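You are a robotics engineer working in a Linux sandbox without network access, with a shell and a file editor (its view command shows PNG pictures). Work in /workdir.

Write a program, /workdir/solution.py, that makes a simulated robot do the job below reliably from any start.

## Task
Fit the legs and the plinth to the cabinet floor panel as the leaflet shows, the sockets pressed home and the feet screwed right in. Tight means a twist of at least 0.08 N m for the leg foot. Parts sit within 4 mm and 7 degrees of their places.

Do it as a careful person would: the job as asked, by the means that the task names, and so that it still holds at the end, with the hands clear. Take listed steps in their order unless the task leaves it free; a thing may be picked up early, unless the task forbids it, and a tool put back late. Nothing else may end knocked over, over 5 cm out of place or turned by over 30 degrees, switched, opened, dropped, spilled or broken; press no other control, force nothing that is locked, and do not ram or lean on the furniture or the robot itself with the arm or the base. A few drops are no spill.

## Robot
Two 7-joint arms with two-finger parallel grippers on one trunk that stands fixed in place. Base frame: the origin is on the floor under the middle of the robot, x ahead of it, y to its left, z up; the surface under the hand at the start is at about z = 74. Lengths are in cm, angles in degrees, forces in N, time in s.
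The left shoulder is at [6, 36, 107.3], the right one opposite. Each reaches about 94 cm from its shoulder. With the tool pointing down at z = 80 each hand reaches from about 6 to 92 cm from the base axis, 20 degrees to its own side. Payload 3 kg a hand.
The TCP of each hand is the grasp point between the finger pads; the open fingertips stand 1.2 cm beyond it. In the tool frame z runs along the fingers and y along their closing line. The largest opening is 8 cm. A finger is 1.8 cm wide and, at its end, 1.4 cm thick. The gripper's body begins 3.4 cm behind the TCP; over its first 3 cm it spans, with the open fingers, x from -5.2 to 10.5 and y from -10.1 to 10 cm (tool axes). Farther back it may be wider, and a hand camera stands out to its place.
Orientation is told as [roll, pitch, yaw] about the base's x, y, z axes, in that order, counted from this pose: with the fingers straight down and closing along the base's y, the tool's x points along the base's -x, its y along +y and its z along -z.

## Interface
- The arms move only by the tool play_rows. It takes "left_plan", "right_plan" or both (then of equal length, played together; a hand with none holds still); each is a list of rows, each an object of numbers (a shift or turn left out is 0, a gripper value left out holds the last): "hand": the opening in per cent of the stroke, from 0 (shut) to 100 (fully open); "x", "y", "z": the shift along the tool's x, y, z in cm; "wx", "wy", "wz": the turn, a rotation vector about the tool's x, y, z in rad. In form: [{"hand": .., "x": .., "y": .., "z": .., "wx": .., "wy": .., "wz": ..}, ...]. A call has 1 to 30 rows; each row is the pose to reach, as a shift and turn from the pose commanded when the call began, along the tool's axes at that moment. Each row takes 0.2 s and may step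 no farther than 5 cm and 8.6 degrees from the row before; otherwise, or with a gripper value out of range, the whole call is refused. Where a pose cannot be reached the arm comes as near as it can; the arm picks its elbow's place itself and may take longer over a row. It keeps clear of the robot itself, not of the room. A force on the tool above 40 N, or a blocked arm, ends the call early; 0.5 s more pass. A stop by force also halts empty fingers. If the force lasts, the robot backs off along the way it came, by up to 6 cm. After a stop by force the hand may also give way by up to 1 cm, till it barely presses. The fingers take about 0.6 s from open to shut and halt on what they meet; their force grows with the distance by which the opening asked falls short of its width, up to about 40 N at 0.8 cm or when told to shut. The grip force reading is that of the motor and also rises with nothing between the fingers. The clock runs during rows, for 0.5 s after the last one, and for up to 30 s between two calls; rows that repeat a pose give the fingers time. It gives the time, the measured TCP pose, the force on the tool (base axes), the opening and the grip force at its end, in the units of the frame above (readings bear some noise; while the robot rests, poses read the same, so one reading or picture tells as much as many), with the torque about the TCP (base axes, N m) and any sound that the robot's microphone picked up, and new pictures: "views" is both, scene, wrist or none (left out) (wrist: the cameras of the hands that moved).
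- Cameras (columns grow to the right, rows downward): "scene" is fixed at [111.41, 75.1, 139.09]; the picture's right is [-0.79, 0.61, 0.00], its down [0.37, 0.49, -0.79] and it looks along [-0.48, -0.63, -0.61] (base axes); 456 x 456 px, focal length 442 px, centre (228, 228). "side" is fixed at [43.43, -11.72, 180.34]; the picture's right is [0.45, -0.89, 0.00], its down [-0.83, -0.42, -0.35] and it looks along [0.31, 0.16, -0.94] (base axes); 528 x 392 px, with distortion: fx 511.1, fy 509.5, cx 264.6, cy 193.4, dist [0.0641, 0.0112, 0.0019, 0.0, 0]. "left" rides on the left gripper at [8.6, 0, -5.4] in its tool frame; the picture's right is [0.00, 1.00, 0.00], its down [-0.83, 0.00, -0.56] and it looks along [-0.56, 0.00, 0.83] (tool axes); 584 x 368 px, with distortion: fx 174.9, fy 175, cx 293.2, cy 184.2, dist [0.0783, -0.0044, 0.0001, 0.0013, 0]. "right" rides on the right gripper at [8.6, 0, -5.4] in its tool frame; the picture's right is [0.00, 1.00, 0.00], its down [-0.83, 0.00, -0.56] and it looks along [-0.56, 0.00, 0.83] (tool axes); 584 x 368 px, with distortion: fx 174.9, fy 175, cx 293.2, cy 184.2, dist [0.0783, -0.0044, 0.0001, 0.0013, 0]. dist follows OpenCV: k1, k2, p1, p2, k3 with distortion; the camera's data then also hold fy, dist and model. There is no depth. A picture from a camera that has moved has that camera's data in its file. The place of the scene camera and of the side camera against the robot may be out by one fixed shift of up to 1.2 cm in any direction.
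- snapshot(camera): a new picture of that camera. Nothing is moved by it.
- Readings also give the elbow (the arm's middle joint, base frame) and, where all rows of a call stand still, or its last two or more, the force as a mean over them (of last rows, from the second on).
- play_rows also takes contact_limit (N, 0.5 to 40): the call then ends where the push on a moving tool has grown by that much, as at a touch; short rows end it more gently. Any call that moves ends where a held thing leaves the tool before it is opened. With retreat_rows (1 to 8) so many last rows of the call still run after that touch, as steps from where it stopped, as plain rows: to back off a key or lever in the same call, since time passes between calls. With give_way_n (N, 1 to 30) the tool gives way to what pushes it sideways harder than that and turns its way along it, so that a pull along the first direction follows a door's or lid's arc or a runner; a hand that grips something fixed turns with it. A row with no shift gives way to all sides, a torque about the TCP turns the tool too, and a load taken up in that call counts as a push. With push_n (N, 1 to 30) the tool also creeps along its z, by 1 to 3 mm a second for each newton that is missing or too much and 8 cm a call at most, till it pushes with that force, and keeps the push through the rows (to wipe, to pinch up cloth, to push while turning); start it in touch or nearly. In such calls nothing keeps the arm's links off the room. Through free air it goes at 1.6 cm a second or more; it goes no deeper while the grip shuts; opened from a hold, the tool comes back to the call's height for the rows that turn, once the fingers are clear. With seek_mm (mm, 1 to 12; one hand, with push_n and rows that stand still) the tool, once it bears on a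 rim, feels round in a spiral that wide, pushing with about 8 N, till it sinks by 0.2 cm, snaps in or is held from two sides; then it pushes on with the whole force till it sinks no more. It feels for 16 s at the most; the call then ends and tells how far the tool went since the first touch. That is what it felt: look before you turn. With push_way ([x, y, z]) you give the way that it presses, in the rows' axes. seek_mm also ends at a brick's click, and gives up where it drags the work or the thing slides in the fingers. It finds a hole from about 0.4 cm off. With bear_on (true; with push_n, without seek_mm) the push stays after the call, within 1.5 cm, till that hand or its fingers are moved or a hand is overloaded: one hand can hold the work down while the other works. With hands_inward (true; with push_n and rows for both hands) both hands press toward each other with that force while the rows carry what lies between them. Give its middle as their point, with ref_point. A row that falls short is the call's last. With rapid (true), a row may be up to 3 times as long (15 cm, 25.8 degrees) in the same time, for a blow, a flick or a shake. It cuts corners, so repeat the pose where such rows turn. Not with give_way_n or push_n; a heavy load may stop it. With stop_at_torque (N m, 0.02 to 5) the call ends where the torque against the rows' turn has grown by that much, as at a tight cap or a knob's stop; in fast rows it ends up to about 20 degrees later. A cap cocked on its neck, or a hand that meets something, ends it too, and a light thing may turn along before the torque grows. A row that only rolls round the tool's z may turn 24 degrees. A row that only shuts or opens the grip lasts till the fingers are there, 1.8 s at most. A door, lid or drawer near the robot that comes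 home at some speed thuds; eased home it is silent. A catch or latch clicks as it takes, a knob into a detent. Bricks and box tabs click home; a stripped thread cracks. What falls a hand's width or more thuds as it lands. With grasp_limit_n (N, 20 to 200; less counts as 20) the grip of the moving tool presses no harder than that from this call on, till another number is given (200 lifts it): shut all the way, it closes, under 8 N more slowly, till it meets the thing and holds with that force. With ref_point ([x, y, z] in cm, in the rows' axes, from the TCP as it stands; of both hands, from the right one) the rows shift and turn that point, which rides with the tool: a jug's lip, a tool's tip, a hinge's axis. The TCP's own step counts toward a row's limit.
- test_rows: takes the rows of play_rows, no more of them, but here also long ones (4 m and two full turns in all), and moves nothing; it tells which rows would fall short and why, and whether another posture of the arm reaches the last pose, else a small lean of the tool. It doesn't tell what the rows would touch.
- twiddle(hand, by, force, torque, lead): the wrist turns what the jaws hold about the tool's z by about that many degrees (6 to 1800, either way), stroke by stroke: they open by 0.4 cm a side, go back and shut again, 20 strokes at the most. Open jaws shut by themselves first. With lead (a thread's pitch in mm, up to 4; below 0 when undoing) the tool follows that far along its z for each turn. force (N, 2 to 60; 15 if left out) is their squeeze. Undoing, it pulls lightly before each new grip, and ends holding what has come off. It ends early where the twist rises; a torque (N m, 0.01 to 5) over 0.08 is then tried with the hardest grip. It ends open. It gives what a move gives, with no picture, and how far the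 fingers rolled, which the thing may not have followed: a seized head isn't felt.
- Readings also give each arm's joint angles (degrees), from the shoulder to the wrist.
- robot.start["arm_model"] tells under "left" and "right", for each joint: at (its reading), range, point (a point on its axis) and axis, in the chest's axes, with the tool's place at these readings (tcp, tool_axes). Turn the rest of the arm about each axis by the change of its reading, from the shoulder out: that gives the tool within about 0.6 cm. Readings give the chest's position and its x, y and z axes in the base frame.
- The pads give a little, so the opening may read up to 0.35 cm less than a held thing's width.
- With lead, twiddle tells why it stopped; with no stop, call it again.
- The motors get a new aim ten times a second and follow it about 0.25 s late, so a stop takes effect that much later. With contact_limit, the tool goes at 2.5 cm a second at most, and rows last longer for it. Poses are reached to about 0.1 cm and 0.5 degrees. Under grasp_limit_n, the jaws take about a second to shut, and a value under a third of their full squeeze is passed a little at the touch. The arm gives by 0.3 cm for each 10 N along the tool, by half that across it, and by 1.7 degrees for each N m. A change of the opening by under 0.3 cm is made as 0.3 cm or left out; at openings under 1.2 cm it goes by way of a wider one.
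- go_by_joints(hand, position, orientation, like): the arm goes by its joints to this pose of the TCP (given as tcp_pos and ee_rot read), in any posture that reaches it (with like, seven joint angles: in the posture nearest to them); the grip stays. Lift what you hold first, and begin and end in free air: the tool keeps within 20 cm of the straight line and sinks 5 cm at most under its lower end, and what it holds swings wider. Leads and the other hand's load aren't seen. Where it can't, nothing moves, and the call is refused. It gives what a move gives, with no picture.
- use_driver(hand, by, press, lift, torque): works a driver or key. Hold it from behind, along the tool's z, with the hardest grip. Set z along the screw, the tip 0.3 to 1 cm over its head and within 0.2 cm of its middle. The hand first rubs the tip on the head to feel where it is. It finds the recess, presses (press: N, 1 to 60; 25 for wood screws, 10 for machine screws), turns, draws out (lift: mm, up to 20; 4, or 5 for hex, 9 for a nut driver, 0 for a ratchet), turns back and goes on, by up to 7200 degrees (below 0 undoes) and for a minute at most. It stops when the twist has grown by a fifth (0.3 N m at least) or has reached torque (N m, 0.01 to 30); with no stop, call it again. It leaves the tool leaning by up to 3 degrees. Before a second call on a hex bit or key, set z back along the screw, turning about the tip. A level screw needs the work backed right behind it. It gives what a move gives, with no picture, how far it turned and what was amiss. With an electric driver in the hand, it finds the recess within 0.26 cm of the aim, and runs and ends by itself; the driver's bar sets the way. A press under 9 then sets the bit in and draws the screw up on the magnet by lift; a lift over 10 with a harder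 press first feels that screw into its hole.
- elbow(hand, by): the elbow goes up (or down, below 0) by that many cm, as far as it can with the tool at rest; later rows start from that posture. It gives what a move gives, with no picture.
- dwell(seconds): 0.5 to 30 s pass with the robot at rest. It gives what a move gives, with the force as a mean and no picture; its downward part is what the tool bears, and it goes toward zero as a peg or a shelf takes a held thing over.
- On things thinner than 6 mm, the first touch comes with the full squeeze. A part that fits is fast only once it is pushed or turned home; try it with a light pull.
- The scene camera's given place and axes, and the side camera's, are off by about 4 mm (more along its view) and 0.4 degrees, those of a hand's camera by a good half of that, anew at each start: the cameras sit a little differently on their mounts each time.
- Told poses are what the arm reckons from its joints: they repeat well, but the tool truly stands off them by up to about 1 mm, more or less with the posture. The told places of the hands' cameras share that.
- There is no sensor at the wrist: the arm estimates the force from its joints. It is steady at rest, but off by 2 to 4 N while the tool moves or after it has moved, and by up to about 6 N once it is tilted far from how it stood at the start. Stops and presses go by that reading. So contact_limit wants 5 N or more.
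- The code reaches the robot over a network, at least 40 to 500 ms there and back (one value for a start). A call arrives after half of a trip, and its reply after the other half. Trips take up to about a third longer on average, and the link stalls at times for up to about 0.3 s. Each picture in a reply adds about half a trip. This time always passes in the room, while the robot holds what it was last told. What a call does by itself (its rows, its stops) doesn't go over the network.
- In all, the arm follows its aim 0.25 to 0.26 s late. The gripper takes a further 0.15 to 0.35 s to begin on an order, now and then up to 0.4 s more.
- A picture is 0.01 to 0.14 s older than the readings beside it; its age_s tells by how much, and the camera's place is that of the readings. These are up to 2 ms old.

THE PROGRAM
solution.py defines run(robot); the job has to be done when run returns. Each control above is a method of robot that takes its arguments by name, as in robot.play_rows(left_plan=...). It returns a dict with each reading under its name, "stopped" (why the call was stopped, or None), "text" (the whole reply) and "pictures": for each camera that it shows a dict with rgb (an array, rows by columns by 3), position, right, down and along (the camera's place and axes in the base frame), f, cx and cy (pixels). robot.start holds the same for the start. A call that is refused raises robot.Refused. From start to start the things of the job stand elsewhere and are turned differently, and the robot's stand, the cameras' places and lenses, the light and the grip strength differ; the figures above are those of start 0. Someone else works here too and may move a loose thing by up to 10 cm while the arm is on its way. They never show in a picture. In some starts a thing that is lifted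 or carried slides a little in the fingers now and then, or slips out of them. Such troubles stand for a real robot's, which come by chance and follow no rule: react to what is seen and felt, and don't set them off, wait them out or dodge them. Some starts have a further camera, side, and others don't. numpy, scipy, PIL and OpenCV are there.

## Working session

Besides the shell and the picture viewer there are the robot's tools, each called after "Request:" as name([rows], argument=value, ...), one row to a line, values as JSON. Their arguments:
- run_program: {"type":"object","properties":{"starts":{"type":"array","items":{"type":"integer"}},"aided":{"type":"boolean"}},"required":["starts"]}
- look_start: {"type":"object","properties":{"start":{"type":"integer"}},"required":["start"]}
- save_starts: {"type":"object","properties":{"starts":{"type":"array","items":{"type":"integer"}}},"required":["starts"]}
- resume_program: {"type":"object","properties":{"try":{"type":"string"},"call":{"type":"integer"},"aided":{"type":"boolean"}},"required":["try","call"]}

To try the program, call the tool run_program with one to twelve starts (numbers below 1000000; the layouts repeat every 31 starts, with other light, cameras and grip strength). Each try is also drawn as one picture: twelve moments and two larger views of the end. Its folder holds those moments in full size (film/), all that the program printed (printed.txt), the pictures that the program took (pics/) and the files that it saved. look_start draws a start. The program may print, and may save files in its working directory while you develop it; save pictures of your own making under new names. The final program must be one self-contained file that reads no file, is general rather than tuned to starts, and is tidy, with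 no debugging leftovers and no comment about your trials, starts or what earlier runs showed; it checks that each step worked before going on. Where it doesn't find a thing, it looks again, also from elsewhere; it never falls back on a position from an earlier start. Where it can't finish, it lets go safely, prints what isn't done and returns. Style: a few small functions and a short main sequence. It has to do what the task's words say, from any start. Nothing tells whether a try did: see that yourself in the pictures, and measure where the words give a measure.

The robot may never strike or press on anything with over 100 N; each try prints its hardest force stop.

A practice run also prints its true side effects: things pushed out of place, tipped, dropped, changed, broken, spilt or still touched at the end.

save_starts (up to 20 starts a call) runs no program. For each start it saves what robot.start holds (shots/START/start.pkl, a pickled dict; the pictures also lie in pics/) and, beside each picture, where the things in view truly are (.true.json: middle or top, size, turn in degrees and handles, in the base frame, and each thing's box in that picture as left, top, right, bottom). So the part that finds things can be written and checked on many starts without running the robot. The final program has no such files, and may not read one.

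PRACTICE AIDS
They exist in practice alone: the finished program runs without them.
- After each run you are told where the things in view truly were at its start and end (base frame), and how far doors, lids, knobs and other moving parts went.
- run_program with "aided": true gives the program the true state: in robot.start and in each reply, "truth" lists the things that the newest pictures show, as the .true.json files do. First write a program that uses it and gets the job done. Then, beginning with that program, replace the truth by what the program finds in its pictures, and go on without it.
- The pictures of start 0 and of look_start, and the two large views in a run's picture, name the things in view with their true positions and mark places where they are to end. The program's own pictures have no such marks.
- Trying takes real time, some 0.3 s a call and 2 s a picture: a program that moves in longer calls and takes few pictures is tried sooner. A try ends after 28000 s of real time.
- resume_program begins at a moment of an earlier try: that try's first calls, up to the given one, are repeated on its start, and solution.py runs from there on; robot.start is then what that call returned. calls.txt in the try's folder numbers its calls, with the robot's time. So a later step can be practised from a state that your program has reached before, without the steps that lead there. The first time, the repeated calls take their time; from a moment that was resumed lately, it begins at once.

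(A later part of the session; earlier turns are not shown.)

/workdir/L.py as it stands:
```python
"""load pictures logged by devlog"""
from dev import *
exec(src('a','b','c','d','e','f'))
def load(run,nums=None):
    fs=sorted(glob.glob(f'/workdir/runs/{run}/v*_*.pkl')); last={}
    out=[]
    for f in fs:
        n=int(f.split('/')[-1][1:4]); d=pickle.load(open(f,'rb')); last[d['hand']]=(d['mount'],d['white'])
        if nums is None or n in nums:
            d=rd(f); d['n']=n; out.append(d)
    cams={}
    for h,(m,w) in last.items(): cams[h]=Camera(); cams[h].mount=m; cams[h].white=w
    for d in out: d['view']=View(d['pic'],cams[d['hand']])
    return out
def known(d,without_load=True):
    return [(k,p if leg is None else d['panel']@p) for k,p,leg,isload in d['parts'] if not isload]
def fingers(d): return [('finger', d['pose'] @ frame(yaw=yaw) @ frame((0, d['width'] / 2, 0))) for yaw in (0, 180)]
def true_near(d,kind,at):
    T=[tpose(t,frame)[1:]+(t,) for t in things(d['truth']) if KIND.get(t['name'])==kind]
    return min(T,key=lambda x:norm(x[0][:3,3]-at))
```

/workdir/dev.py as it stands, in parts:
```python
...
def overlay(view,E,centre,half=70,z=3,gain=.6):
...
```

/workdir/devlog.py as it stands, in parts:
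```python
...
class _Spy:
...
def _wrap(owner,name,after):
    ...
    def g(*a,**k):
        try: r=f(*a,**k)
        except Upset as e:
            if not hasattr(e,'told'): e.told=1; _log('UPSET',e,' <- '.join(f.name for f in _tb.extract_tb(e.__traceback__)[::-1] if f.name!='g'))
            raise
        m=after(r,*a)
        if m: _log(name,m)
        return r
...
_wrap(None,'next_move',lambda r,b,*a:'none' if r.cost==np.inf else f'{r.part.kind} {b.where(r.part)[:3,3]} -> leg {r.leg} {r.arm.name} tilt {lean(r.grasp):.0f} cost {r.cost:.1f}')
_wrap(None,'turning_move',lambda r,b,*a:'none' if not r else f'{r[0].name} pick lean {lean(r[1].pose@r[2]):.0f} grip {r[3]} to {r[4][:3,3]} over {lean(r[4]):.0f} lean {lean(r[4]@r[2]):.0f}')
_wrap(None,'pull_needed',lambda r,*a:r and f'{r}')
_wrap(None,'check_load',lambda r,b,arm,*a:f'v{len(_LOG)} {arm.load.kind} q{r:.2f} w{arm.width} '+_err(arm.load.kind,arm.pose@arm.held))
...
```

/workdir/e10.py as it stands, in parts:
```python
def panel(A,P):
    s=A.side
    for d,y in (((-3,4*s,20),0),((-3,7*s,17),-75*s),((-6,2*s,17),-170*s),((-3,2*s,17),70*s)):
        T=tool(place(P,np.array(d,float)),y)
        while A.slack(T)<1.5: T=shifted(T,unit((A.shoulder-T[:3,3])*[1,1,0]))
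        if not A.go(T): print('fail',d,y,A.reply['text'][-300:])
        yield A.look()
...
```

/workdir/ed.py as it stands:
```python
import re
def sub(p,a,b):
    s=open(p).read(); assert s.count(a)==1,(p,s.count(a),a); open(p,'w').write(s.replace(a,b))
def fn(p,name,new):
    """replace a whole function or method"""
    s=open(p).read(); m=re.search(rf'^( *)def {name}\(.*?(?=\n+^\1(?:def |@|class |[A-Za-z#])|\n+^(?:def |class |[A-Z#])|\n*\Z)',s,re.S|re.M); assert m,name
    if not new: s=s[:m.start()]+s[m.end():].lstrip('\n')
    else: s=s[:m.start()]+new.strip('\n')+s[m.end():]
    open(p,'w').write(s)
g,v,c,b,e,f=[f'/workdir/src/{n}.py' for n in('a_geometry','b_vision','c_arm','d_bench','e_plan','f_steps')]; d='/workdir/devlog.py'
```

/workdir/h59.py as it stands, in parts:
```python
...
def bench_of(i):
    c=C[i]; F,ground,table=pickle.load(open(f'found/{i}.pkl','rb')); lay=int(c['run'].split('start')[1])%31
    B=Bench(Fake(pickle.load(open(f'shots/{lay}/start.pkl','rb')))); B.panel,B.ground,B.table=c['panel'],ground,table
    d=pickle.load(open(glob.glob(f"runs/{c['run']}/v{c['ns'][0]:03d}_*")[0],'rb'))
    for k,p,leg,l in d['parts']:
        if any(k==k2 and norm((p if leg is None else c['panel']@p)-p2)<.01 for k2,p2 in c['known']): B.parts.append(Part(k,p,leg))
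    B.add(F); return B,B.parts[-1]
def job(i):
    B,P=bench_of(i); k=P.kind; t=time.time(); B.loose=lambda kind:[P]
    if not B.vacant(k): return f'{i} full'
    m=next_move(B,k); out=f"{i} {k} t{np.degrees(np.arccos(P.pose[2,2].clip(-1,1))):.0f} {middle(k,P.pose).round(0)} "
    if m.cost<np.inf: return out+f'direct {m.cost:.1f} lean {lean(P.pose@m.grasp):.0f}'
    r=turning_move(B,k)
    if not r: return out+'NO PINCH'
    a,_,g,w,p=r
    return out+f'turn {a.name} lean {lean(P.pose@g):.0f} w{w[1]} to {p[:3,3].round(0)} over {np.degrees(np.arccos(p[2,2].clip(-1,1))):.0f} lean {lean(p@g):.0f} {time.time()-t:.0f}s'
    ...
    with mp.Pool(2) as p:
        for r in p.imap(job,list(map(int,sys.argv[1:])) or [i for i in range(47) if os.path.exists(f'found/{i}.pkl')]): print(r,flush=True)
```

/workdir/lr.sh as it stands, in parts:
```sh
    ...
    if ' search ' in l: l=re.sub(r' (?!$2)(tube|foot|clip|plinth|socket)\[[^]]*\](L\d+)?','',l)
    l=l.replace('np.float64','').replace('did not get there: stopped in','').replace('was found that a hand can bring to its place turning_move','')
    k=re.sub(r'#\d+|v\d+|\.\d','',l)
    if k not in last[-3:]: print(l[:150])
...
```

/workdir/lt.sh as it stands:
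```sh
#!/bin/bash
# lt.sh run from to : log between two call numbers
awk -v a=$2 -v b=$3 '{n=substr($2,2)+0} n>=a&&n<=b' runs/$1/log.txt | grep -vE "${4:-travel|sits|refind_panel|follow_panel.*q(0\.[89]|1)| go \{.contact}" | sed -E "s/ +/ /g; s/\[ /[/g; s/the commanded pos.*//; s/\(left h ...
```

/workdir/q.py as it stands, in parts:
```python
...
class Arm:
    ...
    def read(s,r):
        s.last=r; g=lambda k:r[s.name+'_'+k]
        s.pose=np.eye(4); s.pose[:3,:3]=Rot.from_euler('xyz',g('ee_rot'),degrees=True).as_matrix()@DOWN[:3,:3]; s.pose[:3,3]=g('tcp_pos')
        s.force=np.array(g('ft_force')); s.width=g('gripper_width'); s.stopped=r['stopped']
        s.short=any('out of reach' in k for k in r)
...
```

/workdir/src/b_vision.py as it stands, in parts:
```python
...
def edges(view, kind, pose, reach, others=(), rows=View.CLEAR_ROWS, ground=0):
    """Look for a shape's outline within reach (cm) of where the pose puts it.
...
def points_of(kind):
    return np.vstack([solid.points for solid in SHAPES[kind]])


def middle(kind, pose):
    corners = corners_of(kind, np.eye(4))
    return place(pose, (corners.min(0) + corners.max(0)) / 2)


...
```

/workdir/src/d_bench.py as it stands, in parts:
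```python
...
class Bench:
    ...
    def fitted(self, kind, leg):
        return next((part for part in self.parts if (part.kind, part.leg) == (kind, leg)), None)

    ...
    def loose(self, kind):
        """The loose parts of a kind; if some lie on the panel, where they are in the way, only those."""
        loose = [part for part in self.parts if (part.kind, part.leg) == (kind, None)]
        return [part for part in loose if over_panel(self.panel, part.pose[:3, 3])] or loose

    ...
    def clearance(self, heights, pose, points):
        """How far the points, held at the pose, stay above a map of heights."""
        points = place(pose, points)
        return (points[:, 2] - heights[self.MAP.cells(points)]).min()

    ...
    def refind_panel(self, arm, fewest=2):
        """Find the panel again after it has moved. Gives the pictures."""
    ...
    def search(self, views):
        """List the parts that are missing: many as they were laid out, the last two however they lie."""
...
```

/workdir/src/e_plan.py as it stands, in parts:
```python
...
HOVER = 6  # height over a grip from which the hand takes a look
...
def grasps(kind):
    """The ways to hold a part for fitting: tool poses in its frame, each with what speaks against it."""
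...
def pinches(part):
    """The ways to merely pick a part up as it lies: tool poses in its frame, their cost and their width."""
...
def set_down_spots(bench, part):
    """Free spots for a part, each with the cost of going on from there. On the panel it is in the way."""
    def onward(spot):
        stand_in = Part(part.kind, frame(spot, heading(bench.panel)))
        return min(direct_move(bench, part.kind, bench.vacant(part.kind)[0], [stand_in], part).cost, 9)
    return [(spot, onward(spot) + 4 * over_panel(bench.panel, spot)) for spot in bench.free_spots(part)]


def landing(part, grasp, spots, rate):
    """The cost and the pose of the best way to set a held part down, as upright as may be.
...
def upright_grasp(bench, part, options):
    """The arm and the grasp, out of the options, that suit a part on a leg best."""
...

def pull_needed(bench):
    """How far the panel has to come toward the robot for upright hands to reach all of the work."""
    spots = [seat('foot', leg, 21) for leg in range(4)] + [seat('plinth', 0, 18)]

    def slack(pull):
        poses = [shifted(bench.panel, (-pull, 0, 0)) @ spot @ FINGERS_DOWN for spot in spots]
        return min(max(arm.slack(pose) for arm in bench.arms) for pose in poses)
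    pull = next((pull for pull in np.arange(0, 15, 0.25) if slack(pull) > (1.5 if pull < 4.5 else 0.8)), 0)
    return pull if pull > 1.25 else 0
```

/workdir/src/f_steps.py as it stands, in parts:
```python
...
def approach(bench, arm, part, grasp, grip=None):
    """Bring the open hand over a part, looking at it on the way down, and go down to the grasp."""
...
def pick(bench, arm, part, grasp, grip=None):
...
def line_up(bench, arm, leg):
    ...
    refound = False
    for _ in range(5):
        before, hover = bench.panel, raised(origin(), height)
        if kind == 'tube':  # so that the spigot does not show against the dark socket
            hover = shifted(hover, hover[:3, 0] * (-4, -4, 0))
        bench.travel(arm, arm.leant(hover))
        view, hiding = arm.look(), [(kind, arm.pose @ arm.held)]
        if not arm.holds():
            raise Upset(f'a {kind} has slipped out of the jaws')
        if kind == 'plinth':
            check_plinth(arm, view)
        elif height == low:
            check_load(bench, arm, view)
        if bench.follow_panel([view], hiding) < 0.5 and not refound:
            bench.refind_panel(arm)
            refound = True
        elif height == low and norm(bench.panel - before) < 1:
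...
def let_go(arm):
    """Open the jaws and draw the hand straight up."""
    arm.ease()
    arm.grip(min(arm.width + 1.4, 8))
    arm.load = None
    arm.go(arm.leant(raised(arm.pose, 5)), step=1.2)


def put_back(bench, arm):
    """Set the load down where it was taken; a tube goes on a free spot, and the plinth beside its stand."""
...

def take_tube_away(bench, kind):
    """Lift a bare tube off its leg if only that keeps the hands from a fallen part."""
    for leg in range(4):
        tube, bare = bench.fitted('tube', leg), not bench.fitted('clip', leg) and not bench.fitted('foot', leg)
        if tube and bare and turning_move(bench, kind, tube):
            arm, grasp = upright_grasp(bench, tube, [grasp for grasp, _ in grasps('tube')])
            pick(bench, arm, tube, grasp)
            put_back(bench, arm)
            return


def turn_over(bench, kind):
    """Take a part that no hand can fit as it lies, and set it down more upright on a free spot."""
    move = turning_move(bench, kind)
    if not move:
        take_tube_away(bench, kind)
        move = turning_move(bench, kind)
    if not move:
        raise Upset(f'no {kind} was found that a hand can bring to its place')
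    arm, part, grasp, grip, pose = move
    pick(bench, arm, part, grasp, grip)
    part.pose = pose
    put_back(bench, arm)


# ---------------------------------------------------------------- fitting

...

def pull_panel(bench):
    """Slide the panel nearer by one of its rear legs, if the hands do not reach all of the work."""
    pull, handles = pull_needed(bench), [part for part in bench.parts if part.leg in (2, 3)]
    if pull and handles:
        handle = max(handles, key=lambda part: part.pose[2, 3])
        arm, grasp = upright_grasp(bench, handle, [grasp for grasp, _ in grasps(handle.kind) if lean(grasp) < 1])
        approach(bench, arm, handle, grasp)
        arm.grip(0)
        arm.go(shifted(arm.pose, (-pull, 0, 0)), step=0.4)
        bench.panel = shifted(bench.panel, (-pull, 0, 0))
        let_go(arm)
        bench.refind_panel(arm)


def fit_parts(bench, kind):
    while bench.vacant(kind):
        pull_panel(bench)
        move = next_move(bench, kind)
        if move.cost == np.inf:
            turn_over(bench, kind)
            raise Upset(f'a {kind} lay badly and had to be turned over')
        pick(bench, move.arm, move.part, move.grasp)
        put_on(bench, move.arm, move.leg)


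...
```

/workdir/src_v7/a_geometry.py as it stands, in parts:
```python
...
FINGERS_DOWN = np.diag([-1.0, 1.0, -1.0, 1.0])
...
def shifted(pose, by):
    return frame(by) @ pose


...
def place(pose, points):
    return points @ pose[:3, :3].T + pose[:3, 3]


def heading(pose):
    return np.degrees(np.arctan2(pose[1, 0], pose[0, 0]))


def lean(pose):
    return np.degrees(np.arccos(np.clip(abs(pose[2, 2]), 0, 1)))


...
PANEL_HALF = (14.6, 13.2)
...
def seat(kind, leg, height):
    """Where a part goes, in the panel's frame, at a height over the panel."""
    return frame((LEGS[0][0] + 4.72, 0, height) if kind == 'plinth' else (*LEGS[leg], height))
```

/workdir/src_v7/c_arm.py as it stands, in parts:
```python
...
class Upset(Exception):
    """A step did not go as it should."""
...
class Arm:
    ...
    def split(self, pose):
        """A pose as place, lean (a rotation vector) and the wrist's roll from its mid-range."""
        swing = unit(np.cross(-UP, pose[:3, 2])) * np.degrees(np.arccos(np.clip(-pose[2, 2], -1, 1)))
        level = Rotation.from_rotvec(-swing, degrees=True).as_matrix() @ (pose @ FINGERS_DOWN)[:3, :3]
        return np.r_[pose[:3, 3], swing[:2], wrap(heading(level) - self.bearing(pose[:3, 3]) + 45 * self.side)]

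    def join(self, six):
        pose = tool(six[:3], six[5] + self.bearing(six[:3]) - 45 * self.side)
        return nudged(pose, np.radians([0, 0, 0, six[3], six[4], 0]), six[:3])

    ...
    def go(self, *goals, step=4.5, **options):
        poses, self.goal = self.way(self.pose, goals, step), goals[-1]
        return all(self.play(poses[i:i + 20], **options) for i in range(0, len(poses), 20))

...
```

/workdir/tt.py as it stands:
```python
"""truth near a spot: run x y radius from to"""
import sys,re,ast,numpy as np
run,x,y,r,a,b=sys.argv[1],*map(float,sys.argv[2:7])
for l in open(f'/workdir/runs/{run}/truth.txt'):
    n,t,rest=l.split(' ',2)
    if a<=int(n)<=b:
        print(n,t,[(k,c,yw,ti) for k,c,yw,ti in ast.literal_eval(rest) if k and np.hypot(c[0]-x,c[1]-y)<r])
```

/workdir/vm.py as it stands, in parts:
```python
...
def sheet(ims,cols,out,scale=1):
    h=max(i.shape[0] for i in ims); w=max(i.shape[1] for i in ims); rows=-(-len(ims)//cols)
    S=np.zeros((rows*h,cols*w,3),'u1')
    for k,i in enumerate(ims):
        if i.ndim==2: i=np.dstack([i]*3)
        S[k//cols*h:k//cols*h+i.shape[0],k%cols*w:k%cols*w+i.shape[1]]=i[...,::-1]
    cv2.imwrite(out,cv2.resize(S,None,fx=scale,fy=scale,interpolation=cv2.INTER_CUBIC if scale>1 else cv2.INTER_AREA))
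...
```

```bash
cd /workdir; cat > lu.sh <<'E'
#!/bin/bash
# lu.sh run : troubles and recovery only
grep -E "drop|UPSET|turning_move|CRASH|search|put_back" runs/$1/log.txt | python3 -c "
import sys,re
last=[]; known=set()
for l in sys.stdin:
    l=l.rstrip(); l=re.sub(r' +',' ',l).replace('[ ','[').replace(' ]',']'); l=re.sub(r' <-.*','',l); l=re.sub(r'^\d+s ','',l)
    if ' search ' in l:
        items=re.findall(r'\w+\[[^]]*\](?:L\d+)?',l); key=lambda s:(s.split('[')[0],)+tuple(round(float(x)) for x in re.findall(r'-?\d+\.\d*',s)[:2])
        first=not known; new=[i for i in items if not any(k[0]==key(i)[0] and abs(k[1]-key(i)[1])<=1 and abs(k[2]-key(i)[2])<=1 for k in known)]; known={key(i) for i in items}
        if first: continue
        l=re.match(r'.*missing \d+',l).group(0).replace('missing ','m')+' '+' '.join(new)
    l=l.replace('np.float64','').replace('did not get there: stopped in','').replace('was found that a hand can bring to its place','').replace('turning_move','TM').replace('UPSET','!').replace('lay badly and had to be turned over','TURNED')
    if 'has slipped out' in l and last and 'drop' in last[-1] or 'TURNED' in l: continue
    k=re.sub(r'#\d+|v\d+|\.\d','',l)
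    if k not in last[-2:]: print(l[:140])
    last.append(k)"
E
chmod +x lu.sh; ./lu.sh 036_start405 | head -70; echo; ./lu.sh 036_start411
```

```text
#57 drop socket 1 6 [67.87 30.09 84.9]
#105 search v36 m0 socket[67.1 27.1 76.7]L53
#177 ! the left hand  row 13 (left hand): the held thing left the tool must_go
#221 search v66 m0 socket[71. 31.3 78.2]L28
#346 drop tube 10 14 [65.49 9.2 101.43]
#394 search v110 m0 tube[65.6 9.1 81.6]
#473 drop clip 5 8 [77.05 28.67 93.59]
#522 search v145 m0 clip[75.1 26. 74.7]
#522 TM none
#522 ! no clip  turn_over
#570 search v161 m0 
#570 TM none
#570 TM left pick lean 30 grip (0.5, (6.0)) to [66.07 37.8 77.1] over 20 lean 10
#582 put_back tube[67.1 59.2 79.8]y-120t0
#586 ! a clip is not where it was sight
#640 search v183 m1 tube[67. 59.4 79.8]
#672 search v195 m0 clip[75.2 26. 75.9]L39
#717 ! a tube is not where it was sight
#774 search v226 m1 
#809 search v238 m0 clip[75.2 25.8 76.]L39
#835 TM left pick lean 20 grip (0.5, (6.5)) to [66.72 37.5 77.35] over 27 lean 10
#839 ! a clip is not where it was sight
#885 search v262 m0 
#885 TM none
#885 TM left pick lean 20 grip (0.5, (5.5)) to [66.8 36.95 76.64] over 7 lean 20
#897 put_back tube[67.1 59.2 79.8]y149t0
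#902 ! a clip is not where it was sight
#957 search v285 m1 tube[67.1 59.3 79.8]
#989 search v297 m0 clip[75.2 26. 75.9]L37
#997 ! the left hand  row 4 (left hand): the held thing left the tool must_go
#1055 search v318 m0 clip[80.1 -4.2 74.7] tube[77.9 14.9 77.4]L90
#1103 TM none
#1103 TM left pick lean 40 grip (0.5, (4.0)) to [66.6 11.93 75.84] over 3 lean 50
#1114 put_back panel[67.8 11.3 74.9]y-89t0 tube[66.6 11.5 81.6]y0t0
#1114 TM left pick lean 0 grip (0.5, (3.5)) to [66.6 11.6 75.75] over 0 lean 0
#1127 put_back panel[67.8 11.3 74.9]y-89t0 tube[66.6 11.5 81.6]y-10t0
#1171 search v345 m0 tube[66.6 11.7 81.6]
#1244 TM none
#1244 TM left pick lean 40 grip (0.5, (4.0)) to [66.9 11.63 75.83] over 3 lean 50
#1256 put_back panel[67.8 11.3 74.9]y-89t0 tube[66.6 11.5 81.6]y-30t0
#1256 TM right pick lean 0 grip (0.5, (3.5)) to [66.6 11.6 75.75] over 0 lean 0
#1272 put_back panel[67.8 11.3 74.9]y-89t0 tube[66.7 11.6 81.6]y-42t0
#1316 search v376 m0 
#1357 TM none
#1357 TM left pick lean 40 grip (0.5, (4.0)) to [66.6 11.63 75.83] over 3 lean 50
#1368 put_back panel[67.8 11.2 74.9]y-89t0 tube[66.6 11.5 81.6]y91t0
#1368 TM right pick lean 0 grip (0.5, (3.5)) to [66.6 11.6 75.75] over 0 lean 0
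#1428 search v405 m0 
#1470 TM none
#1470 TM left pick lean 40 grip (0.5, (4.0)) to [66.6 11.93 75.83] over 3 lean 50
#1481 put_back panel[67.8 11.3 74.9]y-89t0 tube[66.6 11.6 81.6]y-30t0
#1481 TM left pick lean 0 grip (0.5, (3.5)) to [66.6 11.6 75.75] over 0 lean 0
#1494 put_back panel[67.8 11.3 74.9]y-89t0 tube[66.6 11.4 81.6]y-29t0
#1538 search v434 m0 
#1593 TM none
#1593 TM left pick lean 40 grip (0.5, (4.0)) to [66.6 11.63 75.83] over 3 lean 50
#1604 put_back panel[67.8 11.2 74.9]y-89t0 tube[66.6 11.6 81.6]y151t0
#1604 TM left pick lean 0 grip (0.5, (3.5)) to [66.6 11.6 75.75] over 0 lean 0
#1617 put_back panel[67.8 11.2 74.9]y-89t0 tube[66.6 11.5 81.6]y153t0
#1663 search v463 m0 
#1708 TM none
#1708 TM left pick lean 40 grip (0.5, (4.0)) to [66.6 11.93 75.83] over 3 lean 50
#1722 put_back panel[67.8 11.3 74.9]y-89t0 tube[66.6 11.5 81.6]y120t0
#1722 TM right pick lean 0 grip (0.5, (3.5)) to [66.6 11.6 75.75] over 0 lean 0
#1737 put_back panel[67.8 11.3 74.9]y-89t0 tube[66.7 11.6 81.6]y117t0
#1781 search v492 m0 
#1832 TM none
#1832 TM left pick lean 40 grip (0.5, (4.0)) to [66.9 11.93 75.83] over 3 lean 50
#1845 put_back panel[67.8 11.3 74.9]y-89t0 tube[66.7 11.6 81.6]y-120t0
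#1845 TM right pick lean 0 grip (0.5, (3.5)) to [66.6 11.6 75.75] over 0 lean 0

#57 drop socket 1 7 [66.78 30.69 84.49]
#105 search v36 m0 
#171 ! the left hand  row 6 (left hand): the held thing left the tool must_go
#215 search v66 m0 socket[68.4 27.3 76.6]L53
#346 drop tube 11 14 [61.88 9.45 101.5]
#394 search v110 m0 tube[100.8 36. 79.]L26
#427 TM none
#427 ! no tube  turn_over
#473 search v132 m0 tube[98.4 35.8 78.]L53
#473 TM none
#473 ! no tube  turn_over
#520 search v148 m0 tube[99.8 35.9 79.9]L78
#520 TM none
#520 ! no tube  turn_over
#565 search v164 m0 
#565 TM none
#565 ! no tube  turn_over
#613 search v180 m0 tube[98.4 35.8 78.]L54
#613 TM none
#613 ! no tube  turn_over
#661 search v196 m0 
#661 TM none
#661 ! no tube  turn_over
#708 search v212 m0 tube[100.9 35.9 78.9]L26
#708 TM none
#708 ! no tube  turn_over
#755 search v228 m0 
#755 TM none
#755 ! no tube  turn_over
```

```bash
cd /workdir; python3 - <<'E'
import re,glob
for f in sorted(glob.glob('runs/0[23]*/log.txt')):
    L=open(f).read().split('\n')
    for i,l in enumerate(L):
        if 'held thing left' in l and 'UPSET' not in l:
            k=[m for m in L[:i] if 'next_move' in m or 'turning_move' in m][-1]; g=[m for m in L[:i] if ' grip ' in m][-1]
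            nx=next((m for m in L[i:] if ' search ' in m),'')
            print(f[5:-8],re.search(r'#\d+',l).group(0),k.split()[3],'grip at',re.search(r'\[.*?\]',g).group(0),'t',int(l.split('s')[0])-int(g.split('s')[0]),'slip at',re.search(r'\[.*?\]',l).group(0))
E
./lu.sh 036_start412; ./lt.sh 036_start405 570 590 "travel|refind_panel" 170
```

```text
021_start3 #84 socket grip at [72.68, 31.67, 78.15] t 4 slip at [65.87, 16.82, 83.61]
024_start10 #132 socket grip at [71.76, 39.52, 78.48] t 9 slip at [74.84, 4.87, 85.04]
024_start19 #91 socket grip at [64.17, 36.33, 78.33] t 4 slip at [62.37, 27.5, 84.44]
027_start311 #58 socket grip at [71.37, 34.25, 78.32] t 3 slip at [64.25, 21.64, 84.88]
027_start314 #96 socket grip at [64.01, 28.44, 78.35] t 3 slip at [61.84, 18.27, 84.49]
027_start322 #133 socket grip at [59.51, 38.47, 78.27] t 9 slip at [73.88, -1.45, 84.78]
028_start330 #57 socket grip at [73.46, 33.58, 78.39] t 2 slip at [73.37, 33.58, 81.5]
029_start337 #115 socket grip at [65.08, 38.08, 78.34] t 1 slip at [65.03, 38.13, 81.45]
030_start2 #136 socket grip at [61.38, 33.09, 78.28] t 4 slip at [59.18, 1.71, 84.63]
030_start2 #209 socket grip at [69.89, 41.48, 78.27] t 3 slip at [70.01, 40.94, 90.42]
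030_start337 #114 socket grip at [72.97, 37.83, 78.28] t 4 slip at [72.98, 36.36, 90.57]
031_start395 #131 socket grip at [64.34, 40.04, 78.3] t 2 slip at [64.26, 40.08, 81.47]
031_start395 #358 clip grip at [81.09, 37.63, 77.96] t 4 slip at [77.61, 24.17, 93.74]
032_start375 #158 tube grip at [82.96, -23.38, 83.32] t 5 slip at [64.62, 16.62, 100.38]
032_start378 #58 socket grip at [72.74, 32.16, 78.28] t 4 slip at [63.58, 17.58, 84.78]
032_start378 #242 socket grip at [64.73, 32.3, 78.28] t 3 slip at [62.55, 16.75, 84.02]
032_start378 #437 tube grip at [84.68, -13.82, 83.51] t 5 slip at [60.81, 18.99, 101.19]
032_start379 #475 left grip at [70.48, 36.99, 78.06] t 3 slip at [70.49, 37.16, 83.76]
034_start379 #297 tube grip at [82.32, -16.24, 83.34] t 5 slip at [58.79, 21.65, 100.74]
034_start379 #708 tube grip at [63.4, -42.55, 83.02] t 6 slip at [60.09, 20.11, 100.86]
036_start405 #177 socket grip at [69.8, 41.78, 78.43] t 5 slip at [72.79, 31.1, 84.68]
036_start405 #997 tube grip at [75.59, 2.79, 85.21] t 3 slip at [77.43, 11.39, 96.49]
036_start405 #1966 left grip at [66.61, 11.77, 85.09] t 4 slip at [66.62, 11.54, 91.14]
036_start408 #58 socket grip at [71.34, 36.83, 78.36] t 3 slip at [65.09, 26.27, 84.3]
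036_start411 #58 socket grip at [68.16, 33.57, 78.33] t 2 slip at [68.17, 33.51, 81.74]
036_start411 #171 socket grip at [62.9, 44.4, 78.55] t 4 slip at [70.12, 26.82, 84.69]
036_start412 #114 socket grip at [59.7, 29.37, 78.28] t 3 slip at [62.96, 20.99, 85.54]
036_start412 #291 socket grip at [75.61, 15.74, 78.95] t 3 slip at [75.61, 15.84, 84.98]
#57 drop socket 1 5 [66.95 25.79 85.58]
#105 search v36 m0 socket[63. 23.3 76.9]L70
#114 ! the left hand  row 4 (left hand): the held thing left the tool must_go
#158 search v54 m0 
#228 ! a socket has slipped out of the jaws line_up
#281 search v89 m0 socket[75.6 15.7 77.6]
#291 ! the left hand  row 4 (left hand): the held thing left the tool must_go
#335 search v107 m0 
#356 TM right pick lean 20 grip (0.5, (6.5)) to [71.94 -41.97 75.61] over 35 lean 50
#372 put_back socket[71.6 -42.5 75.8]y22t31
#414 search v129 m0 socket[71.6 -42.4 75.8]L31
#474 drop tube 2 6 [64.99 16.29 94.88]
#522 search v157 m0 tube[65.1 16.1 81.6]
#650 drop clip 5 8 [76.54 24.26 93.52]
#700 search v204 m0 clip[76.8 21.6 76.6]L41
#700 TM left pick lean 10 grip (0.5, (5.5)) to [65.12 34.09 76.66] over 5 lean 30
#715 put_back clip[66.5 34.1 77.1]y-76t0
#761 search v222 m0 clip[66.4 34. 77.1]
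#570 search v161 missing 0 foot[67.3 -15.4 76.1] foot[66.5 -25.4 76.1] foot[76.3 -16.1 76.1] plinth[71.8 48.7 83.7] foot[69.5 -35.7 75.9]L55 clip[75.2 24.9 75.3]
#570 next_move none
#570 turning_move none
#570 turning_move left pick lean 30 grip (0.5, np.float64(6.0)) to [66.07 37.8 77.1 ] over 20 lean 10
#572 follow_panel v162 q0.87 err[0. 0.1 0. ] yaw-0.5 lean0.0/0
#572 sight v162 moved 0.06 err[0.01 -0. -0.03] yaw-0.5 lean0.0/0
#575 grip {} [75.2, 20.34, 85.14] F [-0.6, 0.8, 1.2] w 3.2 
#579 go {'contact_limit': 8} [67.19, 59.32, 82.95] F [-0.2, 1.2, 2.0] w 3.2 row 18 : dF; 
#580 go {'contact_limit': 8} [67.22, 59.33, 82.95] F [0.7, 2.1, 2.0] w 3.2 row 3 : dF; 
#581 grip {} [67.22, 59.32, 82.95] F [1.1, 1.9, 1.3] w 4.61 
#582 put_back tube[67.1 59.2 79.8]y-120t0
#582 turning_move left pick lean 30 grip (0.5, np.float64(6.0)) to [66.07 37.8 77.1 ] over 20 lean 10
#586 UPSET a clip is not where it was sight
```

```bash
cd /workdir; OMP_NUM_THREADS=1 python3 - <<'E'
from L import *
ims=[]
for n in (142,143,144,145,163,263):
    d=load('036_start405',[n])[0]; v=d['view']; T=true_near(d,'clip',np.array([75,26,75]))[1]; print(n,d['tag'],T['centre'],T['yaw'],T['tilt'],d['pose'][:3,3])
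    P=[p for k,p,leg,l in d['parts'] if k=='clip' and p[1,3]<28]
    E=[edges(v,'clip',P[0],.2,known(d)[:0],ground=74)] if P else []
    ims.append(overlay(v,E,T['centre'],half=50,z=3,gain=.6))
sheet(ims,3,'o.png',1)
E
python3 tt.py 036_start411 66 15 40 345 360 2>/dev/null | head; ./lt.sh 036_start411 344 352 | head
```

```text
142 look_from [75.3, 25.9, 75.7] -71.0 41 [74.5  25.49 87.42]
143 look_from [75.3, 25.9, 75.7] -71.0 41 [74.52 25.52 91.98]
144 look_from [75.3, 25.9, 75.7] -71.0 41 [74.49 25.49 87.41]
145 look_from [75.3, 25.9, 75.7] -71.0 41 [74.45 25.54 91.95]
163 approach [75.3, 25.9, 75.7] -71.0 41 [75.39 25.55 93.03]
263 approach [75.2, 25.9, 75.7] -71.0 41 [75.08 20.33 92.94]
345 708.9 [('panel', [66.2, 7.5, 74.9], -92.0, 0), ('tube', [85.0, -11.7, 80.2], -90.0, 0), ('tube', [73.5, -1.4, 82.0], -91.0, 1), ('tube', [73.9, 16.0, 82.0], -152.0, 0), ('clip', [79.1, 39.6, 77.1], -106.0, 0), ('clip', [76.6, 31.0, 77.1], -106.0, 0), ('plinth', [74.1, 48.5, 83.6], -16.0, 0), ('socket', [73.4, -1.5, 76.6], -92.0, 1), ('foot', [66.6, -15.8, 76.1], -90.0, 0), ('socket', [56.2, -1.0, 76.6], -92.0, 0), ('socket', [74.0, 16.0, 76.5], 88.0, 0), ('foot', [75.6, -15.8, 76.1], -90.0, 0), ('socket', [56.8, 16.6, 76.6], -92.0, 0)]
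346 710.5 [('panel', [66.2, 7.5, 74.9], -92.0, 0), ('tube', [85.0, -11.7, 80.2], -90.0, 0), ('tube', [73.5, -1.4, 82.0], -91.0, 1), ('tube', [73.9, 16.0, 82.0], -152.0, 0), ('clip', [79.1, 39.6, 77.1], -106.0, 0), ('clip', [76.6, 31.0, 77.1], -106.0, 0), ('plinth', [74.1, 48.5, 83.6], -16.0, 0), ('socket', [73.4, -1.5, 76.6], -92.0, 1), ('foot', [66.6, -15.8, 76.1], -90.0, 0), ('socket', [56.2, -1.0, 76.6], -92.0, 0), ('socket', [74.0, 16.0, 76.5], 88.0, 0), ('foot', [75.6, -15.8, 76.1], -90.0, 0), ('socket', [56.8, 16.6, 76.6], -92.0, 0)]
347 713.9 [('panel', [66.2, 7.5, 74.9], -92.0, 0), ('tube', [85.0, -11.7, 80.2], -90.0, 0), ('tube', [73.5, -1.4, 82.0], -91.0, 1), ('tube', [51.3, 10.5, 77.4], 106.0, 90), ('tube', [73.9, 16.0, 82.0], -152.0, 0), ('clip', [79.1, 39.6, 77.1], -106.0, 0), ('clip', [76.6, 31.0, 77.1], -106.0, 0), ('plinth', [74.1, 48.5, 83.6], -16.0, 0), ('socket', [73.4, -1.5, 76.6], -92.0, 1), ('foot', [66.6, -15.8, 76.1], -90.0, 0), ('socket', [56.2, -1.0, 76.6], -92.0, 0), ('socket', [74.0, 16.0, 76.5], 88.0, 0), ('foot', [75.6, -15.8, 76.1], -90.0, 0), ('socket', [56.8, 16.6, 76.6], -92.0, 0)]
348 715.8 [('panel', [66.2, 7.5, 74.9], -92.0, 0), ('tube', [85.0, -11.7, 80.2], -90.0, 0), ('tube', [73.5, -1.4, 82.0], -91.0, 1), ('tube', [71.2, 22.5, 4.6], 108.0, 90), ('tube', [73.9, 16.0, 82.0], -152.0, 0), ('clip', [79.1, 39.6, 77.1], -106.0, 0), ('clip', [76.6, 31.0, 77.1], -106.0, 0), ('plinth', [74.1, 48.5, 83.6], -16.0, 0), ('socket', [73.4, -1.5, 76.6], -92.0, 1), ('foot', [66.6, -15.8, 76.1], -90.0, 0), ('socket', [56.2, -1.0, 76.6], -92.0, 0), ('socket', [74.0, 16.0, 76.5], 88.0, 0), ('foot', [75.6, -15.8, 76.1], -90.0, 0), ('socket', [56.8, 16.6, 76.6], -92.0, 0)]
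349 717.0 [('panel', [66.2, 7.5, 74.9], -92.0, 0), ('tube', [85.0, -11.7, 80.2], -90.0, 0), ('tube', [73.5, -1.4, 82.0], -91.0, 1), ('tube', [71.2, 22.5, 4.6], 108.0, 90), ('tube', [73.9, 16.0, 82.0], -152.0, 0), ('clip', [79.1, 39.6, 77.1], -106.0, 0), ('clip', [76.6, 31.0, 77.1], -106.0, 0), ('plinth', [74.1, 48.5, 83.6], -16.0, 0), ('socket', [73.4, -1.5, 76.6], -92.0, 1), ('foot', [66.6, -15.8, 76.1], -90.0, 0), ('socket', [56.2, -1.0, 76.6], -92.0, 0), ('socket', [74.0, 16.0, 76.5], 88.0, 0), ('foot', [75.6, -15.8, 76.1], -90.0, 0), ('socket', [56.8, 16.6, 76.6], -92.0, 0)]
350 717.0 [('panel', [66.2, 7.5, 74.9], -92.0, 0), ('tube', [85.0, -11.7, 80.2], -90.0, 0), ('tube', [73.5, -1.4, 82.0], -91.0, 1), ('tube', [71.2, 22.5, 4.6], 108.0, 90), ('tube', [73.9, 16.0, 82.0], -152.0, 0), ('clip', [79.1, 39.6, 77.1], -106.0, 0), ('clip', [76.6, 31.0, 77.1], -106.0, 0), ('plinth', [74.1, 48.5, 83.6], -16.0, 0), ('socket', [73.4, -1.5, 76.6], -92.0, 1), ('foot', [66.6, -15.8, 76.1], -90.0, 0), ('socket', [56.2, -1.0, 76.6], -92.0, 0), ('socket', [74.0, 16.0, 76.5], 88.0, 0), ('foot', [75.6, -15.8, 76.1], -90.0, 0), ('socket', [56.8, 16.6, 76.6], -92.0, 0)]
351 718.4 [('panel', [66.2, 7.5, 74.9], -92.0, 0), ('tube', [85.0, -11.7, 80.2], -90.0, 0), ('tube', [73.5, -1.4, 82.0], -91.0, 1), ('tube', [71.2, 22.5, 4.6], 108.0, 90), ('tube', [73.9, 16.0, 82.0], -152.0, 0), ('clip', [79.1, 39.6, 77.1], -106.0, 0), ('clip', [76.6, 31.0, 77.1], -106.0, 0), ('plinth', [74.1, 48.5, 83.6], -16.0, 0), ('socket', [73.4, -1.5, 76.6], -92.0, 1), ('foot', [66.6, -15.8, 76.1], -90.0, 0), ('socket', [56.2, -1.0, 76.6], -92.0, 0), ('socket', [74.0, 16.0, 76.5], 88.0, 0), ('foot', [75.6, -15.8, 76.1], -90.0, 0), ('socket', [56.8, 16.6, 76.6], -92.0, 0)]
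352 720.1 [('panel', [66.2, 7.5, 74.9], -92.0, 0), ('tube', [85.0, -11.7, 80.2], -90.0, 0), ('tube', [73.5, -1.4, 82.0], -91.0, 1), ('tube', [71.2, 22.5, 4.6], 108.0, 90), ('tube', [73.9, 16.0, 82.0], -152.0, 0), ('clip', [79.1, 39.6, 77.1], -106.0, 0), ('clip', [76.6, 31.0, 77.1], -106.0, 0), ('plinth', [74.1, 48.5, 83.6], -16.0, 0), ('socket', [73.4, -1.5, 76.6], -92.0, 1), ('foot', [66.6, -15.8, 76.1], -90.0, 0), ('socket', [56.2, -1.0, 76.6], -92.0, 0), ('socket', [74.0, 16.0, 76.5], 88.0, 0), ('foot', [75.6, -15.8, 76.1], -90.0, 0), ('socket', [56.8, 16.6, 76.6], -92.0, 0)]
353 725.0 [('panel', [66.2, 7.5, 74.9], -92.0, 0), ('tube', [85.0, -11.7, 80.2], -90.0, 0), ('tube', [73.5, -1.4, 82.0], -91.0, 1), ('tube', [71.2, 22.5, 4.6], 108.0, 90), ('tube', [73.9, 16.0, 82.0], -152.0, 0), ('clip', [79.1, 39.6, 77.1], -106.0, 0), ('clip', [76.6, 31.0, 77.1], -106.0, 0), ('plinth', [74.1, 48.5, 83.6], -16.0, 0), ('socket', [73.4, -1.5, 76.6], -92.0, 1), ('foot', [66.6, -15.8, 76.1], -90.0, 0), ('socket', [56.2, -1.0, 76.6], -92.0, 0), ('socket', [74.0, 16.0, 76.5], 88.0, 0), ('foot', [75.6, -15.8, 76.1], -90.0, 0), ('socket', [56.8, 16.6, 76.6], -92.0, 0)]
354 726.0 [('panel', [66.2, 7.5, 74.9], -92.0, 0), ('tube', [85.0, -11.7, 80.2], -90.0, 0), ('tube', [73.5, -1.4, 82.0], -91.0, 1), ('tube', [71.2, 22.5, 4.6], 108.0, 90), ('tube', [73.9, 16.0, 82.0], -152.0, 0), ('clip', [79.1, 39.6, 77.1], -106.0, 0), ('clip', [76.6, 31.0, 77.1], -106.0, 0), ('plinth', [74.1, 48.5, 83.6], -16.0, 0), ('socket', [73.4, -1.5, 76.6], -92.0, 1), ('foot', [66.6, -15.8, 76.1], -90.0, 0), ('socket', [56.2, -1.0, 76.6], -92.0, 0), ('socket', [74.0, 16.0, 76.5], 88.0, 0), ('foot', [75.6, -15.8, 76.1], -90.0, 0), ('socket', [56.8, 16.6, 76.6], -92.0, 0)]
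#345 grip {} [85.08, -23.62, 83.45] F [2.5, 1.9, 0.1] w 3.19 
#346 drop tube 11 14 [61.88 9.45 101.5 ]
#347 go {} [56.72, 16.99, 101.88] F [1.9, 2.7, -0.6] w 4.19 {'heard': 'thud'}
#348 grip {} [56.73, 16.92, 101.87] F [1.6, 3.1, -0.2] w 0.0 {'heard': 'thud'}
#350 UPSET a tube has slipped out of the jaws line_up
#351 grip {} [58.8, 20.1, 100.99] F [1.5, 2.2, -1.1] w 1.4 
```

View /workdir/o.png

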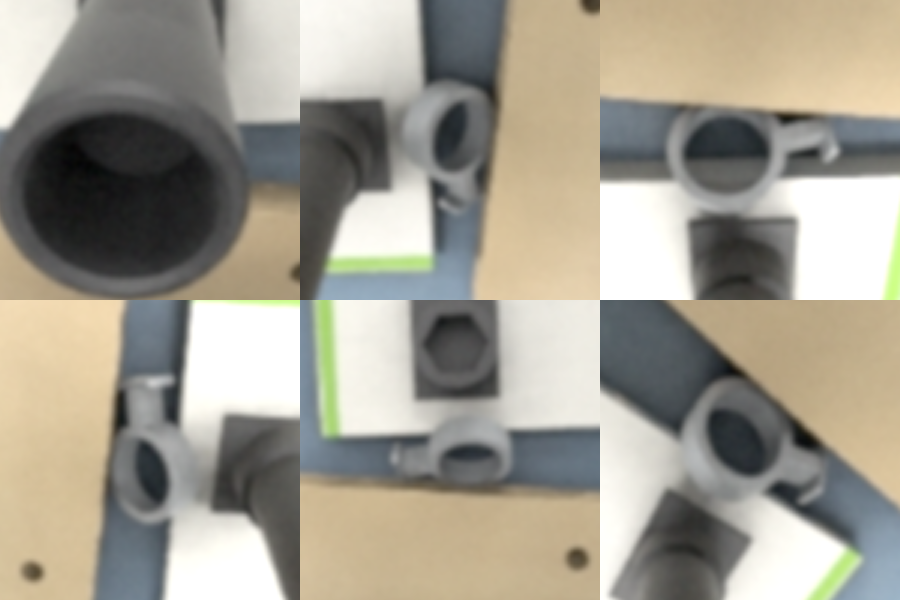

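```bash
cd /workdir; python3 - <<'E'
from ed import *
fn(e,'turning_move','''
def turning_move(bench, part, *gone):
    """The best way to pinch a part that lies badly and to set it down better, if there is one."""
    moves, spots = [], set_down_spots(bench, part)
    for arm in bench.arms:
        rate = functools.cache(functools.partial(rater, bench, arm, rise=HOVER, without=[part, *gone]))
        options = [(cost + rate(width)(part.pose @ grasp), grasp, width) for grasp, cost, width in pinches(part)]
        for cost, grasp, width in sorted(options, key=lambda option: option[0])[:100]:
            if cost < np.inf:
                more, pose = landing(part, grasp, spots, rate(width))
                moves.append((cost + more, arm, grasp, (0.5, width), pose))
    cost, *move = min(moves, key=lambda move: move[0], default=[np.inf])
    return move if cost < np.inf else None
''')
fn(e,'pull_needed','''
def pull_needed(bench):
    """The shift toward the robot that the panel needs for upright hands to reach all of the work."""
    spots = [seat('foot', leg, 21) for leg in range(4)] + [seat('plinth', 0, 18)]

    def slack(pull):
        poses = [shifted(bench.panel, (-pull, 0, 0)) @ spot @ FINGERS_DOWN for spot in spots]
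        return min(max(arm.slack(pose) for arm in bench.arms) for pose in poses)
    return -next((pull for pull in np.arange(0, 15, 0.25) if slack(pull) > (1.5 if pull < 4.5 else 0.8)), 0), 0, 0


def room_needed(bench, part):
    """The shift that takes the panel away from a part wedged beside it, as far as the table is free."""
    x, y, _ = place(inv(bench.panel), middle(part.kind, part.pose))
    wedged = abs(x) < PANEL_HALF[0] + 2 and -0.5 < abs(y) - PANEL_HALF[1] < 3.5
    heights = bench.MAP.heights([(other.kind, other.pose) for other in bench.parts if other.leg is None], 0.6, bench.ground)
    far_side = points_of('panel')[points_of('panel')[:, 1] * np.sign(y) < -11]
    shifts = np.outer(np.arange(0, 4.6, 0.25) * wedged, -np.sign(y) * bench.panel[:3, 1])
    free = itertools.takewhile(lambda by: bench.clearance(heights, shifted(bench.panel, by), far_side) > -0.1, shifts)
    return max(free, key=norm, default=shifts[0])
''')
fn(f,'pull_panel','''
def slide_panel(bench, by):
    """Slide the panel along the table by one of its legs, unless the shift is small; true if it was done."""
    tops = [bench.fitted('foot', leg) or bench.fitted('tube', leg) or bench.fitted('socket', leg) for leg in (2, 3, 0, 1)]
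    handle = next((top for top in tops if top and top.done), None)
    if norm(by) < 1.4 or not handle:
        return False
    arm, grasp = upright_grasp(bench, handle, [grasp for grasp, _ in grasps(handle.kind) if lean(grasp) < 1])
    approach(bench, arm, handle, grasp)
    arm.grip(0)
    arm.go(shifted(arm.pose, by), step=0.4)
    bench.panel = shifted(bench.panel, by)
    let_go(arm)
    bench.refind_panel(arm)
    return True
''')
s=open(f).read().replace('pull_panel(bench)','slide_panel(bench, pull_needed(bench))')
# move slide_panel up, before take_tube_away
import re
m=re.search(r'def slide_panel.*?return True\n\n\n',s,re.S); s=s.replace(m.group(0),''); s=s.replace('def take_tube_away',m.group(0)+'def take_tube_away'); open(f,'w').write(s)
fn(f,'take_tube_away','''
def take_tube_away(bench, part):
    """Lift a bare tube off its leg if only that keeps the hands from a fallen part; true if it was done."""
    for leg in range(4):
        tube, bare = bench.fitted('tube', leg), not bench.fitted('clip', leg) and not bench.fitted('foot', leg)
        if tube and bare and turning_move(bench, part, tube):
            arm, grasp = upright_grasp(bench, tube, [grasp for grasp, _ in grasps('tube')])
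            pick(bench, arm, tube, grasp)
            put_back(bench, arm)
            return True
    return False
''')
fn(f,'turn_over','''
def turn_over(bench, kind):
    """Make room round a part that no hand can fit as it lies, or set it down more upright on a free spot."""
    for part in sorted(bench.loose(kind), key=lambda part: part.pose[2, 2]):
        if slide_panel(bench, room_needed(bench, part)):
            return
        move = turning_move(bench, part) or take_tube_away(bench, part) and turning_move(bench, part)
        if move:
            arm, grasp, grip, pose = move
            pick(bench, arm, part, grasp, grip)
            part.pose = pose
            put_back(bench, arm)
            return
    raise Upset(f'no {kind} was found that a hand can bring to its place')
''')
sub(f,"raise Upset(f'a {kind} lay badly and had to be turned over')","raise Upset(f'a {kind} lay badly')")
sub(d,"""_wrap(None,'turning_move',lambda r,b,*a:'none' if not r else f'{r[0].name} pick lean {lean(r[1].pose@r[2]):.0f} grip {r[3]} to {r[4][:3,3]} over {lean(r[4]):.0f} lean {lean(r[4]@r[2]):.0f}')
_wrap(None,'pull_needed',lambda r,*a:r and f'{r}')""","""_wrap(None,'turning_move',lambda r,b,p,*a:'none' if not r else f'{r[0].name} pick lean {lean(p.pose@r[1]):.0f} grip {r[2][1]} to {r[3][:3,3]} over {lean(r[3]):.0f} lean {lean(r[3]@r[1]):.0f}'+' WITHOUT'*len(a))
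_wrap(None,'slide_panel',lambda r,b,by:r and f'{np.array(by)}')""")
s=open('h59.py').read().replace("r=turning_move(B,k)","by=room_needed(B,P)\n    if norm(by)>1.4: out+=f'SLIDE {by} '\n    r=turning_move(B,P)").replace("a,_,g,w,p=r","a,g,w,p=r").replace("range(47)","range(70)"); open('h59.py','w').write(s)
s=open('lu.sh').read().replace('search|put_back','search|put_back|slide_panel').replace("'lay badly and had to be turned over'","'lay badly'"); open('lu.sh','w').write(s)
E
OMP_NUM_THREADS=1 python3 h59.py | grep -v direct
```

```text
2 socket t29 [63. 28. 77.] turn left lean 10 w6.5 to [64. 37. 78.] over 16 lean 10 11s
4 socket t180 [67. 16. 78.] turn right lean 40 w6.0 to [ 65. -43.  76.] over 90 lean 50 13s
10 socket t115 [64. 25. 76.] turn left lean 20 w5.0 to [73. 32. 79.] over 45 lean 50 13s
18 socket t32 [72. -1. 78.] turn right lean 10 w6.0 to [ 75. -42.  75.] over 12 lean 10 12s
23 tube t106 [ 93. -29.  77.] turn right lean 20 w3.5 to [ 58. -42.  76.] over 90 lean 36 2s
26 tube t90 [ 75. -21.  78.] turn left lean 50 w4.0 to [63. 58. 74.] over 1 lean 40 3s
28 tube t90 [90. -5. 75.] NO PINCH
30 tube t90 [ 80. -23.  78.] turn right lean 40 w4.5 to [ 62. -38.  74.] over 5 lean 50 4s
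35 clip t0 [77. 26. 75.] SLIDE [ 0.21 -3.24 -0.  ] turn left lean 20 w6.0 to [70. 38. 77.] over 20 lean 0 1s
36 tube t89 [70. 19. 77.] turn left lean 10 w4.0 to [61. 54. 76.] over 90 lean 11 4s
37 tube t89 [68. 12. 77.] turn left lean 50 w4.0 to [64. 59. 74.] over 1 lean 39 2s
38 socket t31 [62. 16. 78.] turn right lean 10 w6.0 to [ 61. -44.  75.] over 11 lean 10 12s
41 tube t89 [57. 13. 77.] turn right lean 0 w4.0 to [ 56. -41.  76.] over 90 lean 1 4s
42 clip t0 [78. 15. 77.] NO PINCH
43 clip t0 [90. 24. 75.] turn left lean 20 w6.0 to [69. 35. 77.] over 20 lean 0 1s
45 clip t0 [68. 10. 77.] turn left lean 0 w6.0 to [69. 38. 76.] over 0 lean 0 4s
47 clip t0 [77. 27. 75.] SLIDE [ 0.17 -3.   -0.  ] turn left lean 10 w6.0 to [70. 38. 77.] over 10 lean 0 1s
48 foot t54 [89. -9. 76.] turn right lean 30 w6.0 to [ 61. -43.  74.] over 18 lean 10 3s
50 foot t146 [74. -7. 77.] turn right lean 20 w5.5 to [ 66. -42.  76.] over 76 lean 50 11s
53 full
57 tube t84 [66. 26. 76.] turn left lean 30 w5.0 to [65. 59. 74.] over 5 lean 54 4s
59 clip t0 [78.  9. 77.] turn left lean 0 w6.0 to [65.  8. 76.] over 0 lean 0 1s
```

```bash
cd /workdir; OMP_NUM_THREADS=1 python3 - <<'E'
from h59 import *
for i in (2,10,50,57,28,42):
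    B,P=bench_of(i); x,y,_=place(inv(B.panel),middle(P.kind,P.pose)); s=np.sign(y)
    far=points_of('panel')[points_of('panel')[:,1]*s<-11]; H=B.MAP.heights([(o.kind,o.pose) for o in B.parts if o.leg is None],.6,B.ground)
    print(i,P.kind,round(x,1),round(y,1),room_needed(B,P),[round(B.clearance(H,shifted(B.panel,-s*d*B.panel[:3,1]),far),1) for d in np.arange(0,5,.5)], heading(B.panel).round(),[take for take in range(4) if B.fitted('tube',take) and turning_move(B,P,B.fitted('tube',take))] if i in(28,42) else '')
E
```

```text
2 socket -11.0 14.5 [-0. -0. -0.] [np.float64(-2.4), np.float64(-2.4), np.float64(-2.4), np.float64(-2.4), np.float64(-2.4), np.float64(-12.0), np.float64(-12.0), np.float64(-12.0), np.float64(-12.0), np.float64(-12.0)] -0.0 
10 socket -8.7 15.7 [ 0. -0. -0.] [np.float64(-2.4), np.float64(-2.4), np.float64(-2.4), np.float64(-2.4), np.float64(-2.4), np.float64(-2.4), np.float64(-2.4), np.float64(-2.4), np.float64(-2.4), np.float64(-2.4)] 5.0 
50 foot 5.2 -18.2 [-0.  0.  0.] [np.float64(-2.2), np.float64(-2.4), np.float64(-2.4), np.float64(-2.4), np.float64(-2.4), np.float64(-2.4), np.float64(-2.4), np.float64(-2.4), np.float64(-2.4), np.float64(-2.4)] 0.0 
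57 tube -0.5 16.8 [-0. -0. -0.] [np.float64(0.0), np.float64(0.0), np.float64(0.0), np.float64(0.0), np.float64(0.0), np.float64(0.0), np.float64(-2.4), np.float64(-2.4), np.float64(-12.0), np.float64(-12.0)] -0.0 
28 tube 21.7 -15.8 [-0.  0.  0.] [np.float64(-0.0), np.float64(-0.0), np.float64(-0.0), np.float64(-0.0), np.float64(-2.4), np.float64(-2.4), np.float64(-2.4), np.float64(-2.4), np.float64(-2.4), np.float64(-2.4)] 1.0 []
42 clip 10.2 6.1 [-0. -0. -0.] [np.float64(0.0), np.float64(0.0), np.float64(0.0), np.float64(0.0), np.float64(-2.2), np.float64(-2.4), np.float64(-2.4), np.float64(-2.4), np.float64(-2.4), np.float64(-2.4)] -0.0 [0]
```

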